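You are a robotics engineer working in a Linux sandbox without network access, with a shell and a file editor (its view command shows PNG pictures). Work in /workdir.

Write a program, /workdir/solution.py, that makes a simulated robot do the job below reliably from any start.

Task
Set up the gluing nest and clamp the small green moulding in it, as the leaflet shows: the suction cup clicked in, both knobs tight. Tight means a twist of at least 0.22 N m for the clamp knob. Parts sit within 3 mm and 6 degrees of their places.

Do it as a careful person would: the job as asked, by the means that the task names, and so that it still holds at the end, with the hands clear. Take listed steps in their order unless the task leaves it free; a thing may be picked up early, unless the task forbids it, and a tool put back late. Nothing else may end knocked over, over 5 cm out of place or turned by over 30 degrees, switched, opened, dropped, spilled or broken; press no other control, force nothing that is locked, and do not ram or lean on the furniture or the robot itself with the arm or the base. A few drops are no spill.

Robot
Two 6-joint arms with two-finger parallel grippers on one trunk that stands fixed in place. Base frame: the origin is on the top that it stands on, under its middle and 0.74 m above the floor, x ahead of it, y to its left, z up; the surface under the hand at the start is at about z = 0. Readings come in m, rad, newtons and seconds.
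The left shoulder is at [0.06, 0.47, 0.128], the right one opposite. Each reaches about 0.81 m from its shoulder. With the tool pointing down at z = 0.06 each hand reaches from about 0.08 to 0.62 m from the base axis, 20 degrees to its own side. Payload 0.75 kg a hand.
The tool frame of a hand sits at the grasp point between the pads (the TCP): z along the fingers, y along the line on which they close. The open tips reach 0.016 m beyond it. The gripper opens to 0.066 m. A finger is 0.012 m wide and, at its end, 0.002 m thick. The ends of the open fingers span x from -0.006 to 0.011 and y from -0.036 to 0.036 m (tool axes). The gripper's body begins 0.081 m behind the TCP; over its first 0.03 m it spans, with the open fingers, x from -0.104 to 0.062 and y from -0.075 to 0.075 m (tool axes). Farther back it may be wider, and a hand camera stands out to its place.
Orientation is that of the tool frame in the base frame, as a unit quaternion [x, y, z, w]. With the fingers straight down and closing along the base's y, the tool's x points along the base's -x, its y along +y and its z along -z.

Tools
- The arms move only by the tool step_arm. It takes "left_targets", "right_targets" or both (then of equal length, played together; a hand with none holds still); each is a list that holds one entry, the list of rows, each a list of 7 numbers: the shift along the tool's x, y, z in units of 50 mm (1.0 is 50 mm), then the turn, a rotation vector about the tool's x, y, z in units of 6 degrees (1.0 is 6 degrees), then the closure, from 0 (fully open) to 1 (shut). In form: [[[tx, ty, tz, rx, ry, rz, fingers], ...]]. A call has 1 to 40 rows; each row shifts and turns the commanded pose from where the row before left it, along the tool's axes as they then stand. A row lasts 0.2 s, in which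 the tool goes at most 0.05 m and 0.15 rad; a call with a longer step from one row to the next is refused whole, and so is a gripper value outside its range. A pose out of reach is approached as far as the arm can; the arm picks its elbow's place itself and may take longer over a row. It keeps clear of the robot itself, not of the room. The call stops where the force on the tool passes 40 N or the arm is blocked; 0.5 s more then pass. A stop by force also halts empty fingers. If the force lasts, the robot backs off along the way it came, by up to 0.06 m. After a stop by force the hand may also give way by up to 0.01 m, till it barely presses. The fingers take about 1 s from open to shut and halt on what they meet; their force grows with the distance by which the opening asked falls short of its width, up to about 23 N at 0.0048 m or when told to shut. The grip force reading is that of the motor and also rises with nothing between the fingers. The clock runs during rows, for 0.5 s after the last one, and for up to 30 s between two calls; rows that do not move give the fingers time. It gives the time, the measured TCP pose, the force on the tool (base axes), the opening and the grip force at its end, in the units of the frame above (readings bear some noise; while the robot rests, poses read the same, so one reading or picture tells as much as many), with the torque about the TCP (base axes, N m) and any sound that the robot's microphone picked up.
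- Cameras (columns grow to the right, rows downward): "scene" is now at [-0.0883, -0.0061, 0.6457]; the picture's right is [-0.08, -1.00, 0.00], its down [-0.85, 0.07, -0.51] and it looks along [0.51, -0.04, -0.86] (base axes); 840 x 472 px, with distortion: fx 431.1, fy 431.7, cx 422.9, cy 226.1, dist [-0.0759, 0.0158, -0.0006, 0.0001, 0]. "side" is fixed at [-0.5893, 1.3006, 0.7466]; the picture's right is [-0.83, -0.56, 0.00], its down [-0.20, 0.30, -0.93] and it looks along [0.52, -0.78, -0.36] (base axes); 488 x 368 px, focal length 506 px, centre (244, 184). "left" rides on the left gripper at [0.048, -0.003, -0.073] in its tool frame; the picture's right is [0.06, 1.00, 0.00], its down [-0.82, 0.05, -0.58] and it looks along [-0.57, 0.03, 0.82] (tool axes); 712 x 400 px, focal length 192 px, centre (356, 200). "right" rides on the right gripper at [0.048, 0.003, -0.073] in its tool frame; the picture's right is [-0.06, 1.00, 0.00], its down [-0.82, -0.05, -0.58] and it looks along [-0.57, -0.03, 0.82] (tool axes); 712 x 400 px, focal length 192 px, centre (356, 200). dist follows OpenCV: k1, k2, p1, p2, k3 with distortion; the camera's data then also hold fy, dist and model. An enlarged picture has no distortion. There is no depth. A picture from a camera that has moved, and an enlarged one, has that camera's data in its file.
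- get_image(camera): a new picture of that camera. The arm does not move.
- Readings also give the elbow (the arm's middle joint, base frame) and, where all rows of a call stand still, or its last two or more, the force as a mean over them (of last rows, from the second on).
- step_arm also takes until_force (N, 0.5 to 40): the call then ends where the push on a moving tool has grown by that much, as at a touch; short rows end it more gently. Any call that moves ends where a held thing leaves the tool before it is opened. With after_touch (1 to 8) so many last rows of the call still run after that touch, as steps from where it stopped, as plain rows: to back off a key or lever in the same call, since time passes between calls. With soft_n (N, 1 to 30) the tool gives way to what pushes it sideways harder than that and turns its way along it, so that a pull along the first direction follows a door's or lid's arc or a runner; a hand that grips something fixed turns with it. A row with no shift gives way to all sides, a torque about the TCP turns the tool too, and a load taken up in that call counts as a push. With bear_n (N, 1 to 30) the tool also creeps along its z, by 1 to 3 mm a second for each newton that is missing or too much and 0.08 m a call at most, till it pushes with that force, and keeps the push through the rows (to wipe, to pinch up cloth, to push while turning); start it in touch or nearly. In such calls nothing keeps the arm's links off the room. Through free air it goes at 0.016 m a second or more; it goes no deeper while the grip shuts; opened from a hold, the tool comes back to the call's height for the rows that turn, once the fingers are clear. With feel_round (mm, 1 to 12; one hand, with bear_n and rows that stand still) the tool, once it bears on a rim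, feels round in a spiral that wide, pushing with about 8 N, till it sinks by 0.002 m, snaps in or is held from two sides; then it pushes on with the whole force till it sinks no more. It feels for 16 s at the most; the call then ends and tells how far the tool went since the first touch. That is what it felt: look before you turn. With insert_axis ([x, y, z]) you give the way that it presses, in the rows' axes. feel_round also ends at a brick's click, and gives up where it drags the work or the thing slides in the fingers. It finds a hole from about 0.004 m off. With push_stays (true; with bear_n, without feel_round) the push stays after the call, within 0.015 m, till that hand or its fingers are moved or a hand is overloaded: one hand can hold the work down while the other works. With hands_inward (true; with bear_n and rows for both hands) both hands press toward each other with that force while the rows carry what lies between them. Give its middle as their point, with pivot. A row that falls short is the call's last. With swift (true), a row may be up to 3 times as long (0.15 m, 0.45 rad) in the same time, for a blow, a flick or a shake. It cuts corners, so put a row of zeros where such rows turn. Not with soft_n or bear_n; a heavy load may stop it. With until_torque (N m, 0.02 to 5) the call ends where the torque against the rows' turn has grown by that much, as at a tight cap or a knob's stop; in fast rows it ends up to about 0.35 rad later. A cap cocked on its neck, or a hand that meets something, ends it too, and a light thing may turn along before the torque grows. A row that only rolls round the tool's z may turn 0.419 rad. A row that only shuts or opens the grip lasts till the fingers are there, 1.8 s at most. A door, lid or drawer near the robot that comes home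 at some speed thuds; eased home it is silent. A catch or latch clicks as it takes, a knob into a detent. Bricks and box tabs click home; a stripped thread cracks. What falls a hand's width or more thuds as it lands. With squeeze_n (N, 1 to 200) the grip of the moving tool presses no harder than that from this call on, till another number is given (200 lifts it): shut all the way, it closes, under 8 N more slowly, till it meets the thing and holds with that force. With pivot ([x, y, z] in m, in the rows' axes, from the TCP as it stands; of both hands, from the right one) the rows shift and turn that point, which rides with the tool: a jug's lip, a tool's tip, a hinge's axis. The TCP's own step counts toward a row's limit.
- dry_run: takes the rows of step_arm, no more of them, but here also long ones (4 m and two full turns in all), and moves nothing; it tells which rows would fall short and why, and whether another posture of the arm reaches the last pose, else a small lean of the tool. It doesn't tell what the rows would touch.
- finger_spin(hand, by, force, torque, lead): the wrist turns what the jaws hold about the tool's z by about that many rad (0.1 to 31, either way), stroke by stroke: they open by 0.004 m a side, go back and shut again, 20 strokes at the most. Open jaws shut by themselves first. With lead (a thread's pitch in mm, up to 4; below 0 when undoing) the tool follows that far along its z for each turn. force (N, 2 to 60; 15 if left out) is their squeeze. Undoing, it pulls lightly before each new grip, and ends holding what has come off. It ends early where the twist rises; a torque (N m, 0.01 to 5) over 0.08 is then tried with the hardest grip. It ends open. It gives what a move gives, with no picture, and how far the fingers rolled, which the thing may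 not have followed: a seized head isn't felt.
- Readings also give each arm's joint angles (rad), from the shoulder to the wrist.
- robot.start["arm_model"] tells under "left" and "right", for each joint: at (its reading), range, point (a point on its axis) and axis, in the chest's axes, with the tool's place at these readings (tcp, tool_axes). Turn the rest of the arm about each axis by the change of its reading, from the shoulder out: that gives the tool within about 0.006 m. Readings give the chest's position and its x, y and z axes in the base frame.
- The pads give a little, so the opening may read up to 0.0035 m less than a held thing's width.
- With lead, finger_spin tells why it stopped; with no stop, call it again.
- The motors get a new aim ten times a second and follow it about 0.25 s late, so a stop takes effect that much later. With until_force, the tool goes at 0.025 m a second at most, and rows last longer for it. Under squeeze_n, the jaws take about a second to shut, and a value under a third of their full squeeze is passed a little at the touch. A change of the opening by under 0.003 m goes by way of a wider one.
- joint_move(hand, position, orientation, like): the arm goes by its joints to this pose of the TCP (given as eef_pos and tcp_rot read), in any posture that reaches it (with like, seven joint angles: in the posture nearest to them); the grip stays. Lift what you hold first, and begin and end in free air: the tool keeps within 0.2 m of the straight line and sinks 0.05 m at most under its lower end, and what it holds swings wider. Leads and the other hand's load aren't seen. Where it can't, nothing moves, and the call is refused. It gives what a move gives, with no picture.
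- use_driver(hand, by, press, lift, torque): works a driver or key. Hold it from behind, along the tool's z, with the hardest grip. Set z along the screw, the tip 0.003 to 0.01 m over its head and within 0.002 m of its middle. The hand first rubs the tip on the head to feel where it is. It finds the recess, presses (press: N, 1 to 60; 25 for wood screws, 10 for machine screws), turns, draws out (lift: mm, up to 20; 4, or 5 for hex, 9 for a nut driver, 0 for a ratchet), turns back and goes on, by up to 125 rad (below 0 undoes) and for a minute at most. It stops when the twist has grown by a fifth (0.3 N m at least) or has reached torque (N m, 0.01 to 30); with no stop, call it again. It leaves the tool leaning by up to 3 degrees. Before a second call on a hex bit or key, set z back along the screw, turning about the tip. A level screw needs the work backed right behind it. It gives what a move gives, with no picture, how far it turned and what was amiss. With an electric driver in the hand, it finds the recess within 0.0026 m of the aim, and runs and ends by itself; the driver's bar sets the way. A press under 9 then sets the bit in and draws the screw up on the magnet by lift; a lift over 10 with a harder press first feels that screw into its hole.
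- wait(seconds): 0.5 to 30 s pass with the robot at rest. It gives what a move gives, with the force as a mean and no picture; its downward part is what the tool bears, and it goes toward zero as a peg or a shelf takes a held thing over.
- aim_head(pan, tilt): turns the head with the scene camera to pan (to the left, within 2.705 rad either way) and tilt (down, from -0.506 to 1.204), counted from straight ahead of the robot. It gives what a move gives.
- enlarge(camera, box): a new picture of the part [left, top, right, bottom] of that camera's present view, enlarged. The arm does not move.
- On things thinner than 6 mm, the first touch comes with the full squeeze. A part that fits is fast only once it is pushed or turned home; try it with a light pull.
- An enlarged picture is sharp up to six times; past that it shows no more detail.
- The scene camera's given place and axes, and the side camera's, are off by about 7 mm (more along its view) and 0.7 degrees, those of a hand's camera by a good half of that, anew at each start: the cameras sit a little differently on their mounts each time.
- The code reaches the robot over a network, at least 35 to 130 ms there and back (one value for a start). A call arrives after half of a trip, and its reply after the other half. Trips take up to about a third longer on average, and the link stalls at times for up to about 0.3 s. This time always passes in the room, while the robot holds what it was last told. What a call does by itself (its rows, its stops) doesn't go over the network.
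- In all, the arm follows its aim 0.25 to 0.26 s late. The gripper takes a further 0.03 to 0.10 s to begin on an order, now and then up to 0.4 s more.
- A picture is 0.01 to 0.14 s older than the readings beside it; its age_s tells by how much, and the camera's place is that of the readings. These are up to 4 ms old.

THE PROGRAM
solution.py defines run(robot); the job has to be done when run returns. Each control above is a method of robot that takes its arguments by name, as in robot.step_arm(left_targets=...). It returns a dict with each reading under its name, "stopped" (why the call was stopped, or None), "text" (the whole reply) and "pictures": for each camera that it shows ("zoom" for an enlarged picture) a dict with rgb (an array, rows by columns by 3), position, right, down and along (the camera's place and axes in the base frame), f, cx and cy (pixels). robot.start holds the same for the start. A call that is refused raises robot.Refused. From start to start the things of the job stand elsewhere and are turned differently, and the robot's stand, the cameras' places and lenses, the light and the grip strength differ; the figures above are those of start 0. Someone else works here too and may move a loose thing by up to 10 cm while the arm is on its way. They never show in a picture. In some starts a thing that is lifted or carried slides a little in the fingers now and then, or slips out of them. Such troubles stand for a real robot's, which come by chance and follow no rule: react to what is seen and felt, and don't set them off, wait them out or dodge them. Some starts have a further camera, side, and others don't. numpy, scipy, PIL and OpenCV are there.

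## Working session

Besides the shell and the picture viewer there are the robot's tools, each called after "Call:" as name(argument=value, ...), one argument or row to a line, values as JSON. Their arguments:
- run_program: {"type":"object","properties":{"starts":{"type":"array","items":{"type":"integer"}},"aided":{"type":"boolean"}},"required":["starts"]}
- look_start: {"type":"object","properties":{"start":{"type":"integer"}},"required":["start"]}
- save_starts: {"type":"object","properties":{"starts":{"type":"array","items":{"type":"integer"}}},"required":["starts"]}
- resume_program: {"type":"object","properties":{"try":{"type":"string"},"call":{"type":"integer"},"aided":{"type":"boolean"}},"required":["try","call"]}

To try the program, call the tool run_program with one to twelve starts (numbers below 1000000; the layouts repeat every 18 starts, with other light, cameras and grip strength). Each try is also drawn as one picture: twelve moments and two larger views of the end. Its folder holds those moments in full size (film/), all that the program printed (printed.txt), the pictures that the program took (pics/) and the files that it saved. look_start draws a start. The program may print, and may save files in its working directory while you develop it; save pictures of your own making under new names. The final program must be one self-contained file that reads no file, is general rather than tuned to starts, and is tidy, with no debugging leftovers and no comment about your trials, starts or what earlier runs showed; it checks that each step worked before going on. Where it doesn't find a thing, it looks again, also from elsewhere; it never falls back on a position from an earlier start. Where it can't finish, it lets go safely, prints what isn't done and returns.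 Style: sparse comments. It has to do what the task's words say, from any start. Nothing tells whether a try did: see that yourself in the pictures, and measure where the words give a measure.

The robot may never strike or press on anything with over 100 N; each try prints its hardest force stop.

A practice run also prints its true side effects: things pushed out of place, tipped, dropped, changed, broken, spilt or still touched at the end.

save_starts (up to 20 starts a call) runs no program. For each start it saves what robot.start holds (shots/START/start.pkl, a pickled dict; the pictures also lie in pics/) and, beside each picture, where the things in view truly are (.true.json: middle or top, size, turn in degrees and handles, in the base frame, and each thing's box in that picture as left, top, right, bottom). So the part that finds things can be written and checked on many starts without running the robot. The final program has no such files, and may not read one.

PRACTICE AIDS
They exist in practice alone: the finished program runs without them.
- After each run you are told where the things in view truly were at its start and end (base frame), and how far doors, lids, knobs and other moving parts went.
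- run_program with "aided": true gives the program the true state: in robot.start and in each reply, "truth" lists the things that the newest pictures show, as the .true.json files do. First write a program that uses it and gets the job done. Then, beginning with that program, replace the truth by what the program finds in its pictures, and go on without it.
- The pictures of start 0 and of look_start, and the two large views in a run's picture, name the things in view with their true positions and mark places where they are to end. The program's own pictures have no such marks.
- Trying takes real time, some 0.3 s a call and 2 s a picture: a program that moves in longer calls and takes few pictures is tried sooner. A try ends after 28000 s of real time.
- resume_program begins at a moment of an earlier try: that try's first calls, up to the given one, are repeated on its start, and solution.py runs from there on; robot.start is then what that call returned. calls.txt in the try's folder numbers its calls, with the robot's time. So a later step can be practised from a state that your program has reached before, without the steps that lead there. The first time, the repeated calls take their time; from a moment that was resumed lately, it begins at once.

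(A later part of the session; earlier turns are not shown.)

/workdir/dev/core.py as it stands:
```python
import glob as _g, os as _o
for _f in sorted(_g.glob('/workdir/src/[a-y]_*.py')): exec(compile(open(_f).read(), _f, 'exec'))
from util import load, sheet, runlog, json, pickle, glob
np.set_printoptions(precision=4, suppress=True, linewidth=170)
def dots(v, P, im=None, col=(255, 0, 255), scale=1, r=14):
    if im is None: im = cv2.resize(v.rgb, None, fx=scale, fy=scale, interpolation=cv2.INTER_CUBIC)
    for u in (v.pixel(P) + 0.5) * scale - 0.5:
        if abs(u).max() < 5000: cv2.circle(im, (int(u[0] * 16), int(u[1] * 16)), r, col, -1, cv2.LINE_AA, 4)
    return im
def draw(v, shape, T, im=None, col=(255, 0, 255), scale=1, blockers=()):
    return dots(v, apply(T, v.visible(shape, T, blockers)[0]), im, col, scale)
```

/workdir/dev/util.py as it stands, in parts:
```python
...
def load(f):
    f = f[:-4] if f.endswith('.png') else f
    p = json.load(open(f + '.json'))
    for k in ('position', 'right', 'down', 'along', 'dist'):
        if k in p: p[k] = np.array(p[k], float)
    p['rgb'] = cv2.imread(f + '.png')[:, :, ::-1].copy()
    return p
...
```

```bash
cd /workdir && cat src/h_find.py src/f_parts.py
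```

```text
# Finding things: colours give the spots, the edges of a closer picture give the pose.

CELL = 2 * MM
CELLS = np.stack(np.meshgrid(np.arange(-0.04, 0.85, CELL), np.arange(-0.75, 0.75, CELL), 0.0, indexing='ij'), -1)[:, :, 0]
SURE, LIKELY = 0.72, 0.5


class Chart:
    """A view laid flat on the table, with its colours as they differ from the table's."""

    def __init__(self, view, table_cells, bodies=()):
        Q = apply(inv(view.pose), CELLS)
        self.view, self.uv = view, view.project(Q)
        self.seen = view.within(self.uv) & (Q[..., 2] > 0.02)
        t = np.log(view.sample(cv2.GaussianBlur(view.rgb.astype(np.float32), (0, 0), 0.6), self.uv) + 6)
        sample = t[table_cells & self.seen & self.free_of(bodies)]
        if len(sample) < 100:
            raise Trouble('the table is not in view')
        d = sample - np.median(sample, 0)
        unlike = np.abs(d - d[:, 1:2]).max(1)
        t -= np.median(sample[unlike <= np.median(unlike)], 0)
        self.red, self.light, self.blue = t[..., 0] - t[..., 1], t[..., 1], t[..., 2] - t[..., 1]

    def free_of(self, bodies, margin=2 * MM):
        mask = np.ones(self.view.size[::-1], np.uint8)
        for shape, T in bodies:
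            self.view.blot(mask, shape, T, margin)
        return self.view.sample(mask, self.uv) > 0

    def box(self, mask, depth, width):
        """The middle of the patch of that size that stands out best."""
        size = np.array([width, depth]) / CELL
        inner, outer = (cv2.blur(np.float32(mask & self.seen), tuple(s.astype(int))) for s in (size, size + 24))
        part = size.prod() / (size + 24).prod()
        score = inner - (outer - inner * part) / (1 - part)
        return CELLS[np.unravel_index(score.argmax(), score.shape)].copy()

    def tinted(self, kind):
        red, light, blue = self.red, self.light, self.blue
        grey = (red > 0.08) & (red < 0.5) & (np.abs(blue) < 0.35)
        return {MOULDING: (light > 0.25) & (red < 0.06) & (blue < -0.04), KNOB: (red > 0.8) & (blue > -0.35),
                STRAP: (red > 0.62) & (blue < -0.35), CUP: (red < -0.22) & (blue > 0.3),
                SPACER: (red > 0.05) & (red < 0.7) & (blue < -0.45), BLOCK: grey & (light > 0.15),
                PIN: grey, WASHER: grey & (light < -0.55)}[kind]

    def matches(self, kind, T):
        """Whether a part at T would have its colour in the picture."""
        i, j = ((self.view.ground(self.view.pixel(apply(T, kind.inner)), 0) - CELLS[0, 0])[:, :2] / CELL).astype(int).T
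        return self.tinted(kind)[i.clip(0, CELLS.shape[0] - 1), j.clip(0, CELLS.shape[1] - 1)].mean() > 0.2

    def odd(self):
        """Cells that are lighter or darker than their surroundings."""
        level = np.uint8(np.clip(self.light * 60 + 150, 0, 255))
        return np.abs(level - np.int16(cv2.medianBlur(level, 31))) > 12


def cells_in(polygon):
    corners = np.int32((np.asarray(polygon)[:, :2] - CELLS[0, 0, :2]) / CELL)[:, ::-1]
    return cv2.fillConvexPoly(np.zeros(CELLS.shape[:2], np.uint8), corners.copy(), 1) > 0


def levelled(T, z):
    return frame(rot_z(np.arctan2(T[1, 0], T[0, 0])), [T[0, 3], T[1, 3], z])


def find_room(head):
    """Finds the plate, which fixes the head's true place, then the rest of the furniture."""
    ahead = cells_in([(0.05, -0.35), (0.5, -0.35), (0.5, 0.35), (0.05, 0.35)])
    view = head.look()
    chart = Chart(view, ahead)

    def fitted(name, shape, spot, height, origin, radius, cov, least):
        guess = frame(p=np.r_[view.ground(view.pixel(spot), height)[0, :2], origin])
        fit = locate(head.look(guess[:3, 3], radius), shape, guess, cov, rounds=3)
        say('room', name, fit.share, fit.count, fit.pose[:3, 3] * 1e3, guess[:3, 3] * 1e3)  #dev
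        if fit.share < least:
            raise Trouble('the %s was not found' % name)
        return fit.pose

    spot = chart.box((chart.red > 0.08) & (np.abs(chart.light) < 0.35), 0.18, 0.28)
    seen = fitted('plate', PLATE, spot, 0.012, PLATE_TOP, 0.12, spread(10, [0.8, 0.8, 2]), 0.55)
    plate = levelled(seen, PLATE_TOP)
    view.pose = head.viewpoint = plate @ inv(seen) @ head.viewpoint
    chart = Chart(view, ahead)
    green = (np.abs(chart.red) < 0.08) & (np.abs(chart.blue) < 0.15) & (chart.light < 0.25) & chart.seen
    _, labels, stats, _ = cv2.connectedComponentsWithStats(cv2.morphologyEx(np.uint8(green), cv2.MORPH_OPEN, np.ones((9, 9))))
    points = apply(inv(plate), CELLS[labels == 1 + stats[1:, 4].argmax()])
    (x0, y0), (x1, y1) = np.percentile(points[:, :2], [0.1, 99.9], axis=0)
    table = apply(plate, [(x, y, -PLATE_TOP) for x, y in ((x0, y0), (x1, y0), (x1, y1), (x0, y1))])
    on_table, flat = cells_in(table), spread([10, 10, 1], [0.3, 0.3, 2])
    dark = (chart.red > 0.08) & (chart.light < -0.3) & on_table & chart.free_of(TRUNK, 0.025)
    rack = fitted('rack', RACK, chart.box(dark, 0.06, 0.22), 0.01, 0, 0.08, flat, 0.45)
    dark &= chart.free_of([(RACK, rack)], 6 * MM)
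    holder = fitted('washer holder', HOLDER, chart.box(dark, 0.05, 0.106), 0.008, 0, 0.06, flat, 0.35)
    paper = np.uint8((chart.red > 0.08) & (chart.light > 0.25) & on_table)
    _, labels, stats, _ = cv2.connectedComponentsWithStats(cv2.morphologyEx(paper, cv2.MORPH_CLOSE, np.ones((5, 5))))
    card = CELLS[labels == 1 + stats[1:, 4].argmax()]
    foot = np.percentile(card[:, 0], 3)
    middle = np.percentile(card[np.abs(card[:, 0] - foot - 0.02) < 0.02, 1], [3, 97]).mean()
    leaflet = fitted('leaflet', LEAFLET, np.array([foot, middle, 0]), 0, 0, 0.2, flat, 0.4)
    return Room(plate, rack, holder, leaflet, table)


def fit_part(view, kind, T, blockers, mm, rise=0.6, tilt=0.6):
    turn = 0.01 if kind.is_round and abs(T[2, 2]) > 0.95 else 12
    cov = spread_at(T, frame(p=apply(T, kind.centre)), [mm, mm, rise], [tilt, tilt, turn])
    return locate(view, kind.shape, T, cov + kind.spin, blockers)


def guesses(room, kind, view, uv):
    """Groups of poses in which a part may rest that is seen at a pixel."""
    for T in (room.plate @ place for place in dict(STEPS)[kind]):
        if norm(view.pixel(apply(T, kind.centre)) - uv) < view.f * kind.shape.radius / norm(T[:3, 3] - view.pose[:3, 3]):
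            yield [raised(T, height * MM) for height in ((0, 3, 6, 8) if kind is KNOB else (0,))]
    for rest in kind.rests:
        turns = [0] if kind.is_round and abs(rest[2, 2]) > 0.95 else np.arange(0, 360, 24) * DEG
        middle = apply(rest, kind.shape.middle)
        for spot in room.spots(view, uv, middle[2]):
            yield [frame(rot_z(a), spot) @ shifted(rest, -middle) for a in turns]


def identify(room, view, kind, groups, blockers, mm, part=None):
    """The best fit from groups of guesses, the likeliest group first; failing those, the part may lean on something."""
    fits = []
    for group in groups:
        fits += [fit_part(view, kind, T, blockers, mm) for T in group]
        fits.sort(key=Fit.merit, reverse=True)
        fits += [fit_part(view, kind, fit.pose, blockers, mm * k) for fit in fits[:2] for k in (1, 0.4)]
        fits.sort(key=Fit.merit, reverse=True)
        if fits[0].merit() > SURE:
            return fits[0]
    best = fits[0]
    for rise, tilt in ((1.8, 1.5), (4, 18)):
        looser = max((fit_part(view, kind, fit.pose, blockers, 3, rise, tilt) for fit in fits[:2] * 2), key=Fit.merit)
        propped = tilt < 2 or room.clearance([(kind.shape, looser.pose)], part) < 3 * MM
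        if propped and looser.merit() > best.merit() + 0.08:
            best = looser
    return best


def find_parts(room, eye):
    """Looks for the parts whose place is not known. Sure finds are added to the room, doubtful ones to its hints."""
    on_table = cv2.erode(np.uint8(cells_in(room.table)), np.ones((11, 11))) > 0
    chart = Chart(eye.look(), on_table, room.bodies() + eye.blockers())
    ground = on_table & chart.seen & chart.free_of(room.furniture + eye.blockers(), 4 * MM) & chart.free_of(TRUNK, 0.025)
    bare = chart.free_of(room.stands, 3 * MM)
    for kind in (MOULDING, KNOB, STRAP, CUP, SPACER, BLOCK, PIN, WASHER):
        if kind is WASHER and room.lacks(kind):
            search_holder(room, eye)
        if not room.lacks(kind):
            continue
        mask = chart.tinted(kind) * np.where(bare, 1, 0.4 * chart.odd() if kind in (PIN, WASHER) else 0.6) * ground
        doubtful = []
        for _ in range(room.lacks(kind) + 5):
            free = chart.free_of(room.blockers() + [(kind.shape, fit.pose) for fit in doubtful], 3 * MM)
            density = cv2.GaussianBlur(np.float32(mask * free), (0, 0), 0.35 * kind.shape.radius / CELL)
            cell = np.unravel_index(density.argmax(), density.shape)
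            if density[cell] < (0.25 if len(doubtful) >= room.lacks(kind) else 0.08) or not room.lacks(kind):
                break
            view = eye.look(chart.view.ground(chart.uv[cell], 0.02)[0], kind.shape.radius + 0.02)
            fit = identify(room, view, kind, guesses(room, kind, chart.view, chart.uv[cell]),
                           room.bodies() + eye.blockers(), 0.3 * kind.shape.radius / MM)
            say('seed', kind.name, CELLS[cell][:2] * 1e3, float(density[cell]), fit.share, fit.count, fit.pose[2, 2:] * [1, 1e3])  #dev
            merit = fit.merit() * (chart.matches(kind, fit.pose) or fit.merit() > SURE + 0.04)
            if merit > SURE:
                room.add(kind, fit.pose)
            elif merit > LIKELY and room.is_credible(kind, fit.pose):
                doubtful.append(fit)
            mask[norm(CELLS - CELLS[cell], axis=2) < 0.7 * kind.shape.radius] = 0
        room.hints += [(kind, fit) for fit in doubtful]


def search_holder(room, eye):
    """Washers hardly differ in colour from their holder, so all of it is searched."""
    def vacant(T):
        return all(norm((part.centre - T[:3, 3])[:2]) > 0.02 for part in room.parts)

    view = eye.look(apply(room.holder, [0, 0, 0.02]), 0.05)
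    pegs = [seat(0, y, 24) for y in (-25, 25)]
    deck = [seat(x, y, 12) for y in (-44, -10, 10, 44) for x in (-8, 8)]
    leaning = [P @ frame(rot_z(a)) @ frame(rot_y(0.55), [0.017, 0, -0.006]) for P in pegs for a in np.arange(8) * np.pi / 4]
    for groups, mm in (([pegs[:1]], 1), ([pegs[1:]], 1), ([deck, leaning], 6), ([deck, leaning], 6)):
        groups = [[room.holder @ T for T in group if vacant(room.holder @ T)] for group in groups]
        if room.lacks(WASHER) and all(groups):
            fit = identify(room, view, WASHER, groups, room.blockers() + eye.blockers(), mm)
            say('holder', mm, fit.share, fit.count, (inv(room.holder) @ fit.pose)[:3, 3] * 1e3, fit.pose[2, 2])  #dev
            if fit.merit() > LIKELY and vacant(fit.pose):
                room.add(WASHER, fit.pose)


class Kind:
    """A sort of part: its shape, the turns that map it on itself, how it can rest and where it can be gripped."""

    def __init__(self, name, shape, grips, entry, is_round=True, flips=(), lying=(), ribbed=False):
        self.name, self.shape, self.is_round, self.entry = name, shape, is_round, entry * MM
        self.height = shape.points[:, 2].max()
        self.centre = np.array([0, 0, self.height / 2])
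        self.spin = spread(0, [0, 0, 11 * ribbed])
        self.inner = shape.middle + 0.7 * (shape.points - shape.middle)
        self.twins = [np.eye(4)] + [frame(R, self.centre - R @ self.centre) for R in flips]
        self.rests = [frame(R, [0, 0, -(shape.points @ R[2]).min()]) for R in (np.eye(3), *lying)]
        self.grasps = []
        for point, turn, width, cost in grips:
            for roll, tilt in itertools.product([0] if is_round else [0, np.pi], np.arange(-170, 181, 10) * DEG):
                R = rot_z(turn * DEG + roll) @ DOWN @ rot_y(tilt)
                grasp = Grasp(frame(R, np.array(point) * MM - R @ PINCH), width * MM, cost)
                if min(gap(f, T, shape, np.eye(4)) for f, T in fingers_at(grasp.pose, grasp.width)) > -0.9 * MM:
                    self.grasps.append(grasp)

    def variants(self, T):
        """All poses that put the part where T does."""
        turns = np.arange(0, 360, 15) * DEG if self.is_round else [0]
        if self.is_round and abs(T[2, 2]) < 0.95:
            level = np.arctan2(T[2, 1], T[2, 0])
            turns = [level + k * np.pi + d * DEG for k in (0, 1) for d in (0, -12, 12)]
        return np.array([T @ frame(rot_z(a)) @ twin for a in turns for twin in self.twins])

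    def nearest(self, T, like):
        """The pose that puts the part where T does and is turned the most as `like` is."""
        poses = [T @ twin for twin in self.twins]
        if self.is_round:
            turns = [P[:3, :3].T @ like[:3, :3] for P in poses]
            poses = [P @ frame(rot_z(np.arctan2(R[1, 0] - R[0, 1], R[0, 0] + R[1, 1]))) for P, R in zip(poses, turns)]
        return max(poses, key=lambda P: np.trace(P[:3, :3].T @ like[:3, :3]))

    def apart(self, A, B):
        """Distance and angle between two poses of the part."""
        A = self.nearest(A, B)
        return norm(apply(A, self.centre) - apply(B, self.centre)), norm(untwist(inv(A) @ B)[3:])

    def sits(self, T, goal, degrees=6):
        x, y, z = apply(T, self.centre) - apply(goal, self.centre)
        return np.hypot(x, y) < 3 * MM and -6 * MM < z < (11 if self is KNOB else 3) * MM and self.apart(T, goal)[1] < degrees * DEG


class Grasp:
    def __init__(self, pose, width, cost):
        self.pose, self.width, self.cost = pose, width, cost


class Part:
    def __init__(self, kind, pose):
        self.kind, self.pose, self.seat, self.fast = kind, pose, None, kind not in (CUP, KNOB)

    @property
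    def centre(self):
        return apply(self.pose, self.kind.centre)

    @property
    def body(self):
        return self.kind.shape, self.pose


def fingers_at(T, opening):
    return [(FINGERS[side], T @ frame(p=[0, side * opening / 2, 0])) for side in (1, -1)]


def gap(a, A, b, B, reach=0.03):
    """The room between the shapes a and b at the poses A and B, up to `reach`."""
    if norm(apply(A, a.middle) - apply(B, b.middle)) > a.radius + b.radius + reach:
        return reach
    rel, least = inv(B) @ A, reach
    for points, solid in ((apply(rel, a.points), b), (apply(inv(rel), b.points), a)):
        points = points[((points > solid.low - reach) & (points < solid.high + reach)).all(1)]
        if len(points):
            least = min(least, solid.distance(points).min())
    return least


HALF_TURNS = rot_x(np.pi), rot_y(np.pi), rot_z(np.pi)
CUP = Kind('suction cup', cup_shape(), [((0, 0, 31), 0, 26, 0), ((0, 0, 19), 0, 17.6, 2)], 0,
           lying=[rot_y(80.2 * DEG), rot_y(np.pi)])
BLOCK = Kind('rest block', block_shape(), [((0, 0, 20), 0, 16, 0), ((0, 0, 20), 90, 40, 0.2)], 12, False, HALF_TURNS,
             [rot_x(np.pi / 2), rot_y(np.pi / 2)])
PIN = Kind('nest pin', pin_shape(), [((0, 0, 32), 0, 14.3, 0), ((0, 0, 40), 0, 14.3, 0.3)], 0, lying=[rot_y(99.4 * DEG)])
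MOULDING = Kind('moulding', moulding_shape(), [((0, 0, 11), a, 18, 0) for a in range(0, 180, 15)], 42.5, False)
SPACER = Kind('spacer', spacer_shape(), [((0, 0, 23), 0, 20, 0)], 65.7, True, HALF_TURNS[1:2], [rot_y(np.pi / 2)])
ASKEW = [((x, 0, 6), turn, 24, 3) for x in (15, -20) for turn in (12, -12)]
STRAP = Kind('strap', strap_shape(), [((3, 0, 6), 0, 22, 0), ((3, 0, 9), 0, 22, 0.8)] + ASKEW, 65.7, False, HALF_TURNS[:1],
             [rot_x(np.pi / 2)])
WASHER = Kind('washer', washer_shape(), [((0, 0, 3), 0, 24, 0), ((0, 0, 4.2), 0, 24, 0.5)], 65.7, True, HALF_TURNS[1:2])
KNOB = Kind('knob', knob_shape(), [((-2.8, 0, 14), 0, 35, 0)], 65.7,
            lying=[rot_y(np.pi), *(rot_y(a * DEG) @ rot_z(15 * DEG) for a in (44, 90))], ribbed=True)


def seat(x, y, z, turn=0):
    return frame(rot_z(turn * DEG), np.array([x, y, z]) * MM)


# The leaflet's steps: a kind and its seats on the plate.
STEPS = [(CUP, [seat(0, 0, -12)]),
         (BLOCK, [seat(0, 48, 0), seat(0, -48, 0)]),
         (PIN, [seat(42, -45, -15), seat(-42, -45, -15), seat(-42, 45, -15)]),
         (MOULDING, [seat(0, 0, 32)]),
         (SPACER, [seat(0, 90, 0), seat(0, -90, 0)]),
         (STRAP, [seat(0, 90, 35, -90), seat(0, -90, 35, 90)]),
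         (WASHER, [seat(0, 90, 47), seat(0, -90, 47)]),
         (KNOB, [seat(0, 90, 52), seat(0, -90, 52)])]
```

View /workdir/pics/leaf.png

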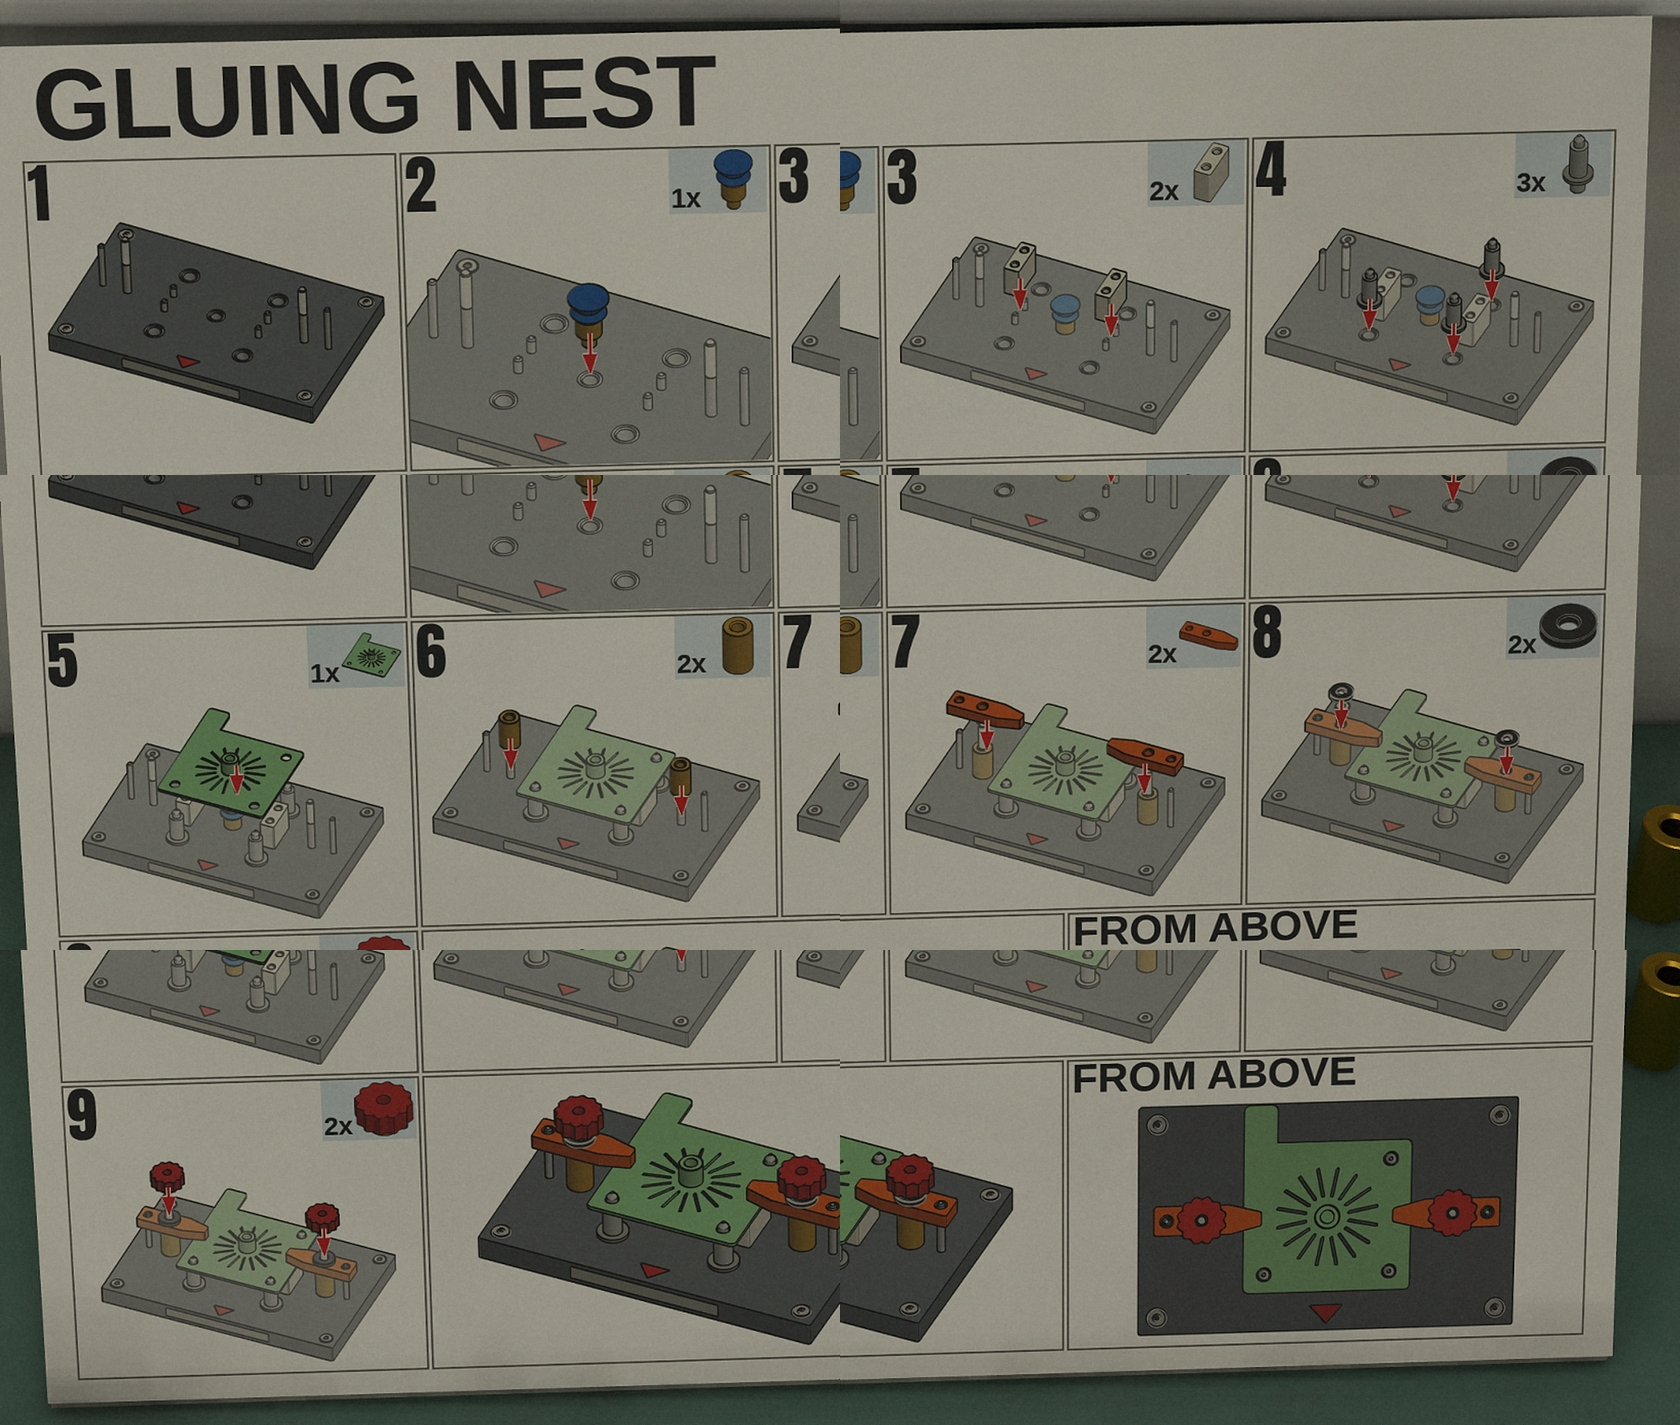

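```bash
cd /workdir/dev && cat k1.py | head -40; cat > k3.py <<'EOF'
import pickle, sys, glob, numpy as np
np.set_printoptions(precision=0, suppress=True, linewidth=200)
for d in sorted(glob.glob('../runs/027_start*')):
    L = pickle.load(open(d + '/log.pkl', 'rb'))
    print(d, type(L), len(L))
    break
print([type(x) for x in L[:3]] if isinstance(L, list) else L.keys())
for x in L[:400]:
    if 'run' in str(x)[:40]:
        print(x); break
EOF
python3 k3.py
```

```text
from core import *
import glob
a = Arm.__new__(Arm); a.bias = np.zeros(6)
SEQ = []
for f in sorted(glob.glob('../runs/02[37]*/log.pkl')):
    L = pickle.load(open(f, 'rb'))
    for name in ('left', 'right'):
        seq, prev = [], None
        for e in L:
            if e['tag'] == 'call' and name + '_joint angles' in e['r']:
                s = 1 if name == 'left' else -1
                before, prev = prev, np.array(e['r'][name + '_joint angles'])[[0, 1, 3, 4, 5, 6]] * [-s, 1, 1, -s, 1, -s]
                if e['a'][0] == 'step_arm': w = e['r'][name + '_width']; held = w > 0.004 and e['r'][name + '_gripper_force'] > 5
            if e['tag'] == 'run' and e['a'][0] == name:
                seq.append(dict(at=e['at'], q=e['q'], cmd=e['cmd'], slack=e['slack'], old=e['old'], free=e['free'], n=e['n'], before=before, held=held, bias=e['play']))
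        SEQ.append((f[8:19], name, seq))
pickle.dump(SEQ, open('seq.pkl', 'wb'))
for j in range(5):
    print('joint', j)
    rows = []
    for f, name, seq in SEQ:
        X = [(e['slack'][j], (e['cmd'] - e['q'] - a.lead(e['at'], e['slack']))[j] * 1e3) for e in seq if e['free'] and (e['q'] - e['before'])[j] * e['slack'][j] > 0.003]
        X = np.array(X); u, d = X[X[:, 0] > 0, 1], X[X[:, 0] < 0, 1]
        rows.append((np.median(u), np.median(d), u.std(), d.std()))
    rows = np.array(rows)
    print('  sag offset', np.percentile((rows[:, 0] + rows[:, 1]) / 2, [0, 10, 50, 90, 100]).round(1), 'friction offset', np.percentile((rows[:, 0] - rows[:, 1]) / 2, [0, 10, 50, 90, 100]).round(1), 'scatter', np.median(rows[:, 2:], 0).round(1))
../runs/027_start36 <class 'list'> 1010
[<class 'dict'>, <class 'dict'>, <class 'dict'>]
{'tag': 'run', 'a': ('left',), 't': 33.0, 'call': 31, 'pic': 27, 'at': array([-1.,  1.,  1., -0.,  2., -1.]), 'q': array([-1.,  1.,  1., -0.,  2., -1.]), 'slack': array([-1.,  1., -1., -1., -1., -1.]), 'old': array([0., 0., 0., 0., 0., 0.]), 'play': array([0., 0., 0., 0., 0., 0.]), 'cmd': array([-1.,  1.,  1., -0.,  2., -1.]), 'free': True, 'n': 20}
```

```bash
cd /workdir/dev && cat > k3.py <<'EOF'
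import pickle, sys, glob, numpy as np
np.set_printoptions(precision=0, suppress=True, linewidth=200)
for d in sorted(glob.glob('../runs/027_start*')):
    L = pickle.load(open(d + '/log.pkl', 'rb'))
    for name in ('left', 'right'):
        B = np.array([e['play'] for e in L if e['tag'] == 'run' and e['a'][0] == name]) * 1e3
        print(d[-7:], name, len(B), 'sat%', (np.abs(B) > 19.5).mean(0) * 100, 'median', np.median(B, 0))
L = pickle.load(open('../runs/027_start48/log.pkl', 'rb'))
for e in L:
    if e['tag'] == 'call' and e['a'][0] == 'joint_move': print('   JUMP', e['call'], e.get('k', {}).get('hand') if isinstance(e.get('k'), dict) else '')
    if e['tag'] == 'run' and e['a'][0] == 'right' and e['free'] and e['n'] > 6:
        print(e['call'], e['n'], 'bias', e['play'] * 1e3, 'err', (e['at'] - e['q']) * 1e3, 'q', e['q'] * 100)
EOF
python3 k3.py
```

```text
start36 left 117 sat% [0. 0. 0. 0. 0. 0.] median [ 0.  1.  1. -2. -4. -0.]
start36 right 155 sat% [0. 0. 0. 0. 0. 0.] median [ 2.  2. -0. -2. -3.  4.]
start37 left 97 sat% [0. 0. 1. 0. 0. 0.] median [ 1.  2.  1. -2. -4. -0.]
start37 right 189 sat% [0. 0. 1. 0. 0. 0.] median [ 2. -1.  5.  0. -7.  4.]
start38 left 112 sat% [0. 0. 0. 0. 0. 0.] median [-0. -0.  2. -2. -3.  1.]
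start38 right 149 sat% [0. 0. 3. 0. 0. 0.] median [ 1.  7. -7. -2.  0.  3.]
start39 left 52 sat% [0. 0. 0. 0. 0. 0.] median [ 0.  0. -0. -1.  3.  0.]
start39 right 191 sat% [0. 0. 0. 0. 0. 0.] median [-2.  0.  0.  3. -1.  1.]
start41 left 94 sat% [0. 0. 0. 0. 0. 0.] median [-1.  0. -0. -2. -2. -1.]
start41 right 177 sat% [0. 0. 1. 0. 0. 0.] median [ 2. -1. -1. -0.  1.  2.]
start43 left 142 sat% [0. 0. 0. 0. 0. 0.] median [ 1. -3.  3. -0. -3.  1.]
start43 right 140 sat% [0. 0. 0. 0. 1. 0.] median [-1.  1.  1.  1. -4.  1.]
start44 left 58 sat% [0. 0. 2. 0. 0. 0.] median [ 1. -6.  5. -1.  0.  1.]
start44 right 219 sat% [0. 0. 0. 0. 0. 0.] median [ 2. -1.  0. -0. -1.  2.]
start45 left 141 sat% [0. 0. 1. 0. 0. 1.] median [-4.  1. -4.  2.  5. -6.]
start45 right 175 sat% [0. 0. 1. 0. 0. 0.] median [ 0.  1. -5. -1.  3.  0.]
start46 left 102 sat% [0. 0. 0. 0. 0. 0.] median [ 0. -0.  3.  1. -5. -2.]
start46 right 172 sat% [ 0.  0. 13.  0.  0.  0.] median [-1.  3. -4.  1.  6. -1.]
start47 left 144 sat% [0. 0. 0. 0. 0. 0.] median [-3.  4. -5.  1.  1. -4.]
start47 right 110 sat% [0. 0. 1. 0. 0. 0.] median [-2. -3.  7. -1. -4.  0.]
start48 left 102 sat% [0. 0. 0. 0. 0. 2.] median [-1.  1. -2.  1. -1. -2.]
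start48 right 219 sat% [ 0.  0. 24.  0.  0.  0.] median [ 3. -7. 12. -0. -7.  2.]
start52 left 96 sat% [0. 0. 0. 2. 0. 0.] median [-2.  1. -0. -1.  0. -1.]
start52 right 173 sat% [0. 0. 3. 0. 2. 0.] median [-1. -2.  2. -2. -3.  0.]
   JUMP 1 
   JUMP 2 
35 20 bias [0. 0. 0. 0. 0. 0.] err [  0.  -8.  19.   1. -12.  -1.] q [ 99.  73.  69.  27. 171. 204.]
37 32 bias [ 0. -5. 11.  1. -7. -0.] err [  3.   7. -15.  -1.   9.   2.] q [  64.   -6.  203.   42.  112. -170.]
39 29 bias [ 2. -0.  3.  0. -2.  1.] err [ 0.  1.  1. -8. -2.  7.] q [135.  32. 137. -27. 137. 159.]
41 25 bias [ 2.  0.  3. -4. -3.  6.] err [-0. -0. -4.  4.  5. -7.] q [  87.   -9.  194.   -0.  114. -121.]
43 11 bias [ 2.  0.  1. -2. -0.  1.] err [ 7.  3.  1.  5. -4.  6.] q [-13. -55. 199.  -3. 166. -16.]
47 14 bias [ 6.  2.  1.  1. -3.  5.] err [-4. -9. 12. -3. -7.  0.] q [ 35.  53. 114.  -2. 144.  32.]
49 14 bias [ 4. -4.  9. -1. -7.  5.] err [-1. -4. -1.  3.  8. -8.] q [-12. -54. 200.  -3. 164. -14.]
53 16 bias [ 3. -6.  8.  1. -3.  1.] err [ 1.  5. -9. -6.  4.  3.] q [ 81.  50. 118.  -2. 142.   9.]
55 9 bias [ 3. -3.  3. -2. -0.  2.] err [ -4.  10. -10.   3.   4.  -2.] q [ 40.  21. 163.  -3. 127.  72.]
57 10 bias [ 1.  3. -3. -0.  2.  1.] err [-10.   4.  -4.   1.  -4. -15.] q [-12. -55. 200.  -3. 166. -14.]
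63 10 bias [-5.  5. -6. -0. -0. -8.] err [10.  1.  4.  0. -0. 12.] q [ 46. -38. 228.  -2. 120. -96.]
65 10 bias [ 1.  6. -4.  0. -0. -0.] err [  4. -12.   5.   3.  -1.   4.] q [-13. -53. 199.  -3. 165. -16.]
93 9 bias [ 3. -2. -0.  2. -1.  2.] err [  9.  -3.  14.  -7. -12.   7.] q [ 41. -32. 239.  -2. 103.  -7.]
104 19 bias [ 6. -2.  1. -4. -3.  7.] err [ -6.  14. -20.   5.  12.  -8.] q [107.  72.  96.  -3. 142. -52.]
117 17 bias [ 1. -0.  0.  1.  3. -4.] err [10. -6.  8. -1. -5. 15.] q [   3.  -25.  234.   -3.  102. -111.]
127 20 bias [ 3. -2. -1.  0.  2.  2.] err [ 2. -2.  6. -3. -4.  5.] q [ 95.  43. 146.  -2. 122. -64.]
140 13 bias [ 4.  2. -2.  1.  2.  4.] err [-4. -2.  4. -2. -6. -7.] q [ 96.  79.  96. -19.  67.  24.]
150 23 bias [ 2. -5. -2. -4. -2.  0.] err [  4.  -6.  26.   7. -11.  -3.] q [  62.   72.  111.   61.  159. -209.]
163 18 bias [ 3. -4.  6.  3. -1.  3.] err [-9.  2. -4. -5. -3. -3.] q [-12. -54. 200.  -2. 165. -15.]
241 15 bias [-3. -3.  4.  0. -3.  1.] err [  3.  -4.  14.  -8. -11.   9.] q [ 72.  47. 142. -20. 116. 128.]
251 20 bias [ 3. -4.  3. -5. -1.  8.] err [ -1.  -9.  19.   5. -13. -10.] q [106.  75.  78.   7. 142. -53.]
268 22 bias [ 3. -5.  7. -1. -6.  3.] err [-2. -2. 11.  4. -6. -2.] q [  27.   60.  115.   13.  129. -136.]
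278 16 bias [  1. -10.  12.   2. -11.   1.] err [ 7. -5. 16. -4. -8. 11.] q [ 85.  16. 167.   7. 110. -52.]
292 16 bias [ 7. -6. 12. -1. -7.  9.] err [-2. -3. -3. -0.  5. -3.] q [-12. -54. 200.  -2. 165. -15.]
296 14 bias [ 6. -7. 10. -1. -4.  7.] err [-5. -6. 16. -1. -9. -4.] q [ 35.  52. 113.  -2. 145.  33.]
298 14 bias [  3. -11.  20.  -2.  -9.   5.] err [ 0. -2.  2.  1. -4. -3.] q [-12. -54. 199.  -2. 165. -15.]
304 12 bias [  3. -12.  20.  -1. -12.   3.] err [ 1.  6. -1. -3. -4.  3.] q [ 39.  21. 161.  -2. 128.  71.]
306 12 bias [  4.  -8.  20.  -3. -14.   5.] err [-5. -6.  3.  6.  4. -5.] q [-12. -54. 199.  -3. 165. -14.]
312 13 bias [  1. -12.  20.   1. -12.   1.] err [ -2.   4. -16.  -1.  18.  -2.] q [ 74. -37. 229.  -2. 118. 107.]
315 16 bias [-0. -9. 10. -0. -1.  0.] err [17. 12.  6. -1.  2. 19.] q [148. -13. 227. -13. 109. -56.]
326 29 bias [12. -0.  7.  1. -5. 13.] err [ -8. -12.  16.  -1. -10. -10.] q [106.  73.  83.   8. 140. 260.]
344 21 bias [  8. -12.  14.  -4.  -7.   5.] err [-19.   4.  -5.   3.   4.  -9.] q [-73.  -8. 244.  31. 137.  37.]
354 15 bias [-9. -4. 10. -2.  1. -5.] err [13. -5. -4. -1. -0. 14.] q [ 56.   3. 210.  84.  78. 155.]
367 12 bias [ 4. -9. 14.  2. -6.  2.] err [-0. -0.  2. -7. -4. -2.] q [ 46.  29. 166. -14. 103.  76.]
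376 15 bias [  3.  -8.  14.  -2. -10.   4.] err [  6.  -7.  20.  -0. -13.   2.] q [106.  75.  80.   7. 140. -54.]
405 14 bias [  5. -12.  20.   3. -11.   1.] err [-3.  3.  1. -6. -3.  2.] q [ 51.  45. 140.  -2. 126.  74.]
415 18 bias [  3. -11.  20.   0. -11.   1.] err [  1.  11. -10.   0.   5.  -0.] q [ 89.  28. 156.   0. 126. -72.]
428 17 bias [ 4. -7. 15.  1. -7.  5.] err [-5. -6. 14. -3. -9. -2.] q [ -2.  29. 169.  -3. 112.  88.]
438 25 bias [-1. -7. 15.  0. -5. -4.] err [  2.   4. -22.   3.  13.   3.] q [138.  61. 131.  -4. 120.   5.]
446 20 bias [ 4. -6. 12. -0. -6.  2.] err [-15.  -4.  -0.  -0.   8. -13.] q [-11. -54. 199.  -2. 164. -14.]
   JUMP 510 
512 15 bias [-5. -8. 12. -0. -1. -6.] err [  9.   2.   8.  -0. -10.  11.] q [ 59.   2. 206.  -3. 102. 136.]
522 16 bias [  2. -12.  20.  -1. -10.   2.] err [ 5. -5.  8. -2. -3.  5.] q [ 89.  27. 154.  -2. 129.   9.]
536 12 bias [ 10. -13.  20.  -2. -12.   6.] err [ 1. -1.  6.  3. -2.  0.] q [  89.   27.  154.   -2.  129. -122.]
550 22 bias [ 10. -11.  20.   2. -12.   7.] err [-2. -6.  9.  0. -5.  4.] q [ 90.  27. 154.  -3. 130. 140.]
   JUMP 599 
600 15 bias [ 10. -14.  19.  -1. -11.  19.] err [ -9.  15. -21.   0.  11. -15.] q [-12. -55. 202.  -2. 164. -14.]
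```

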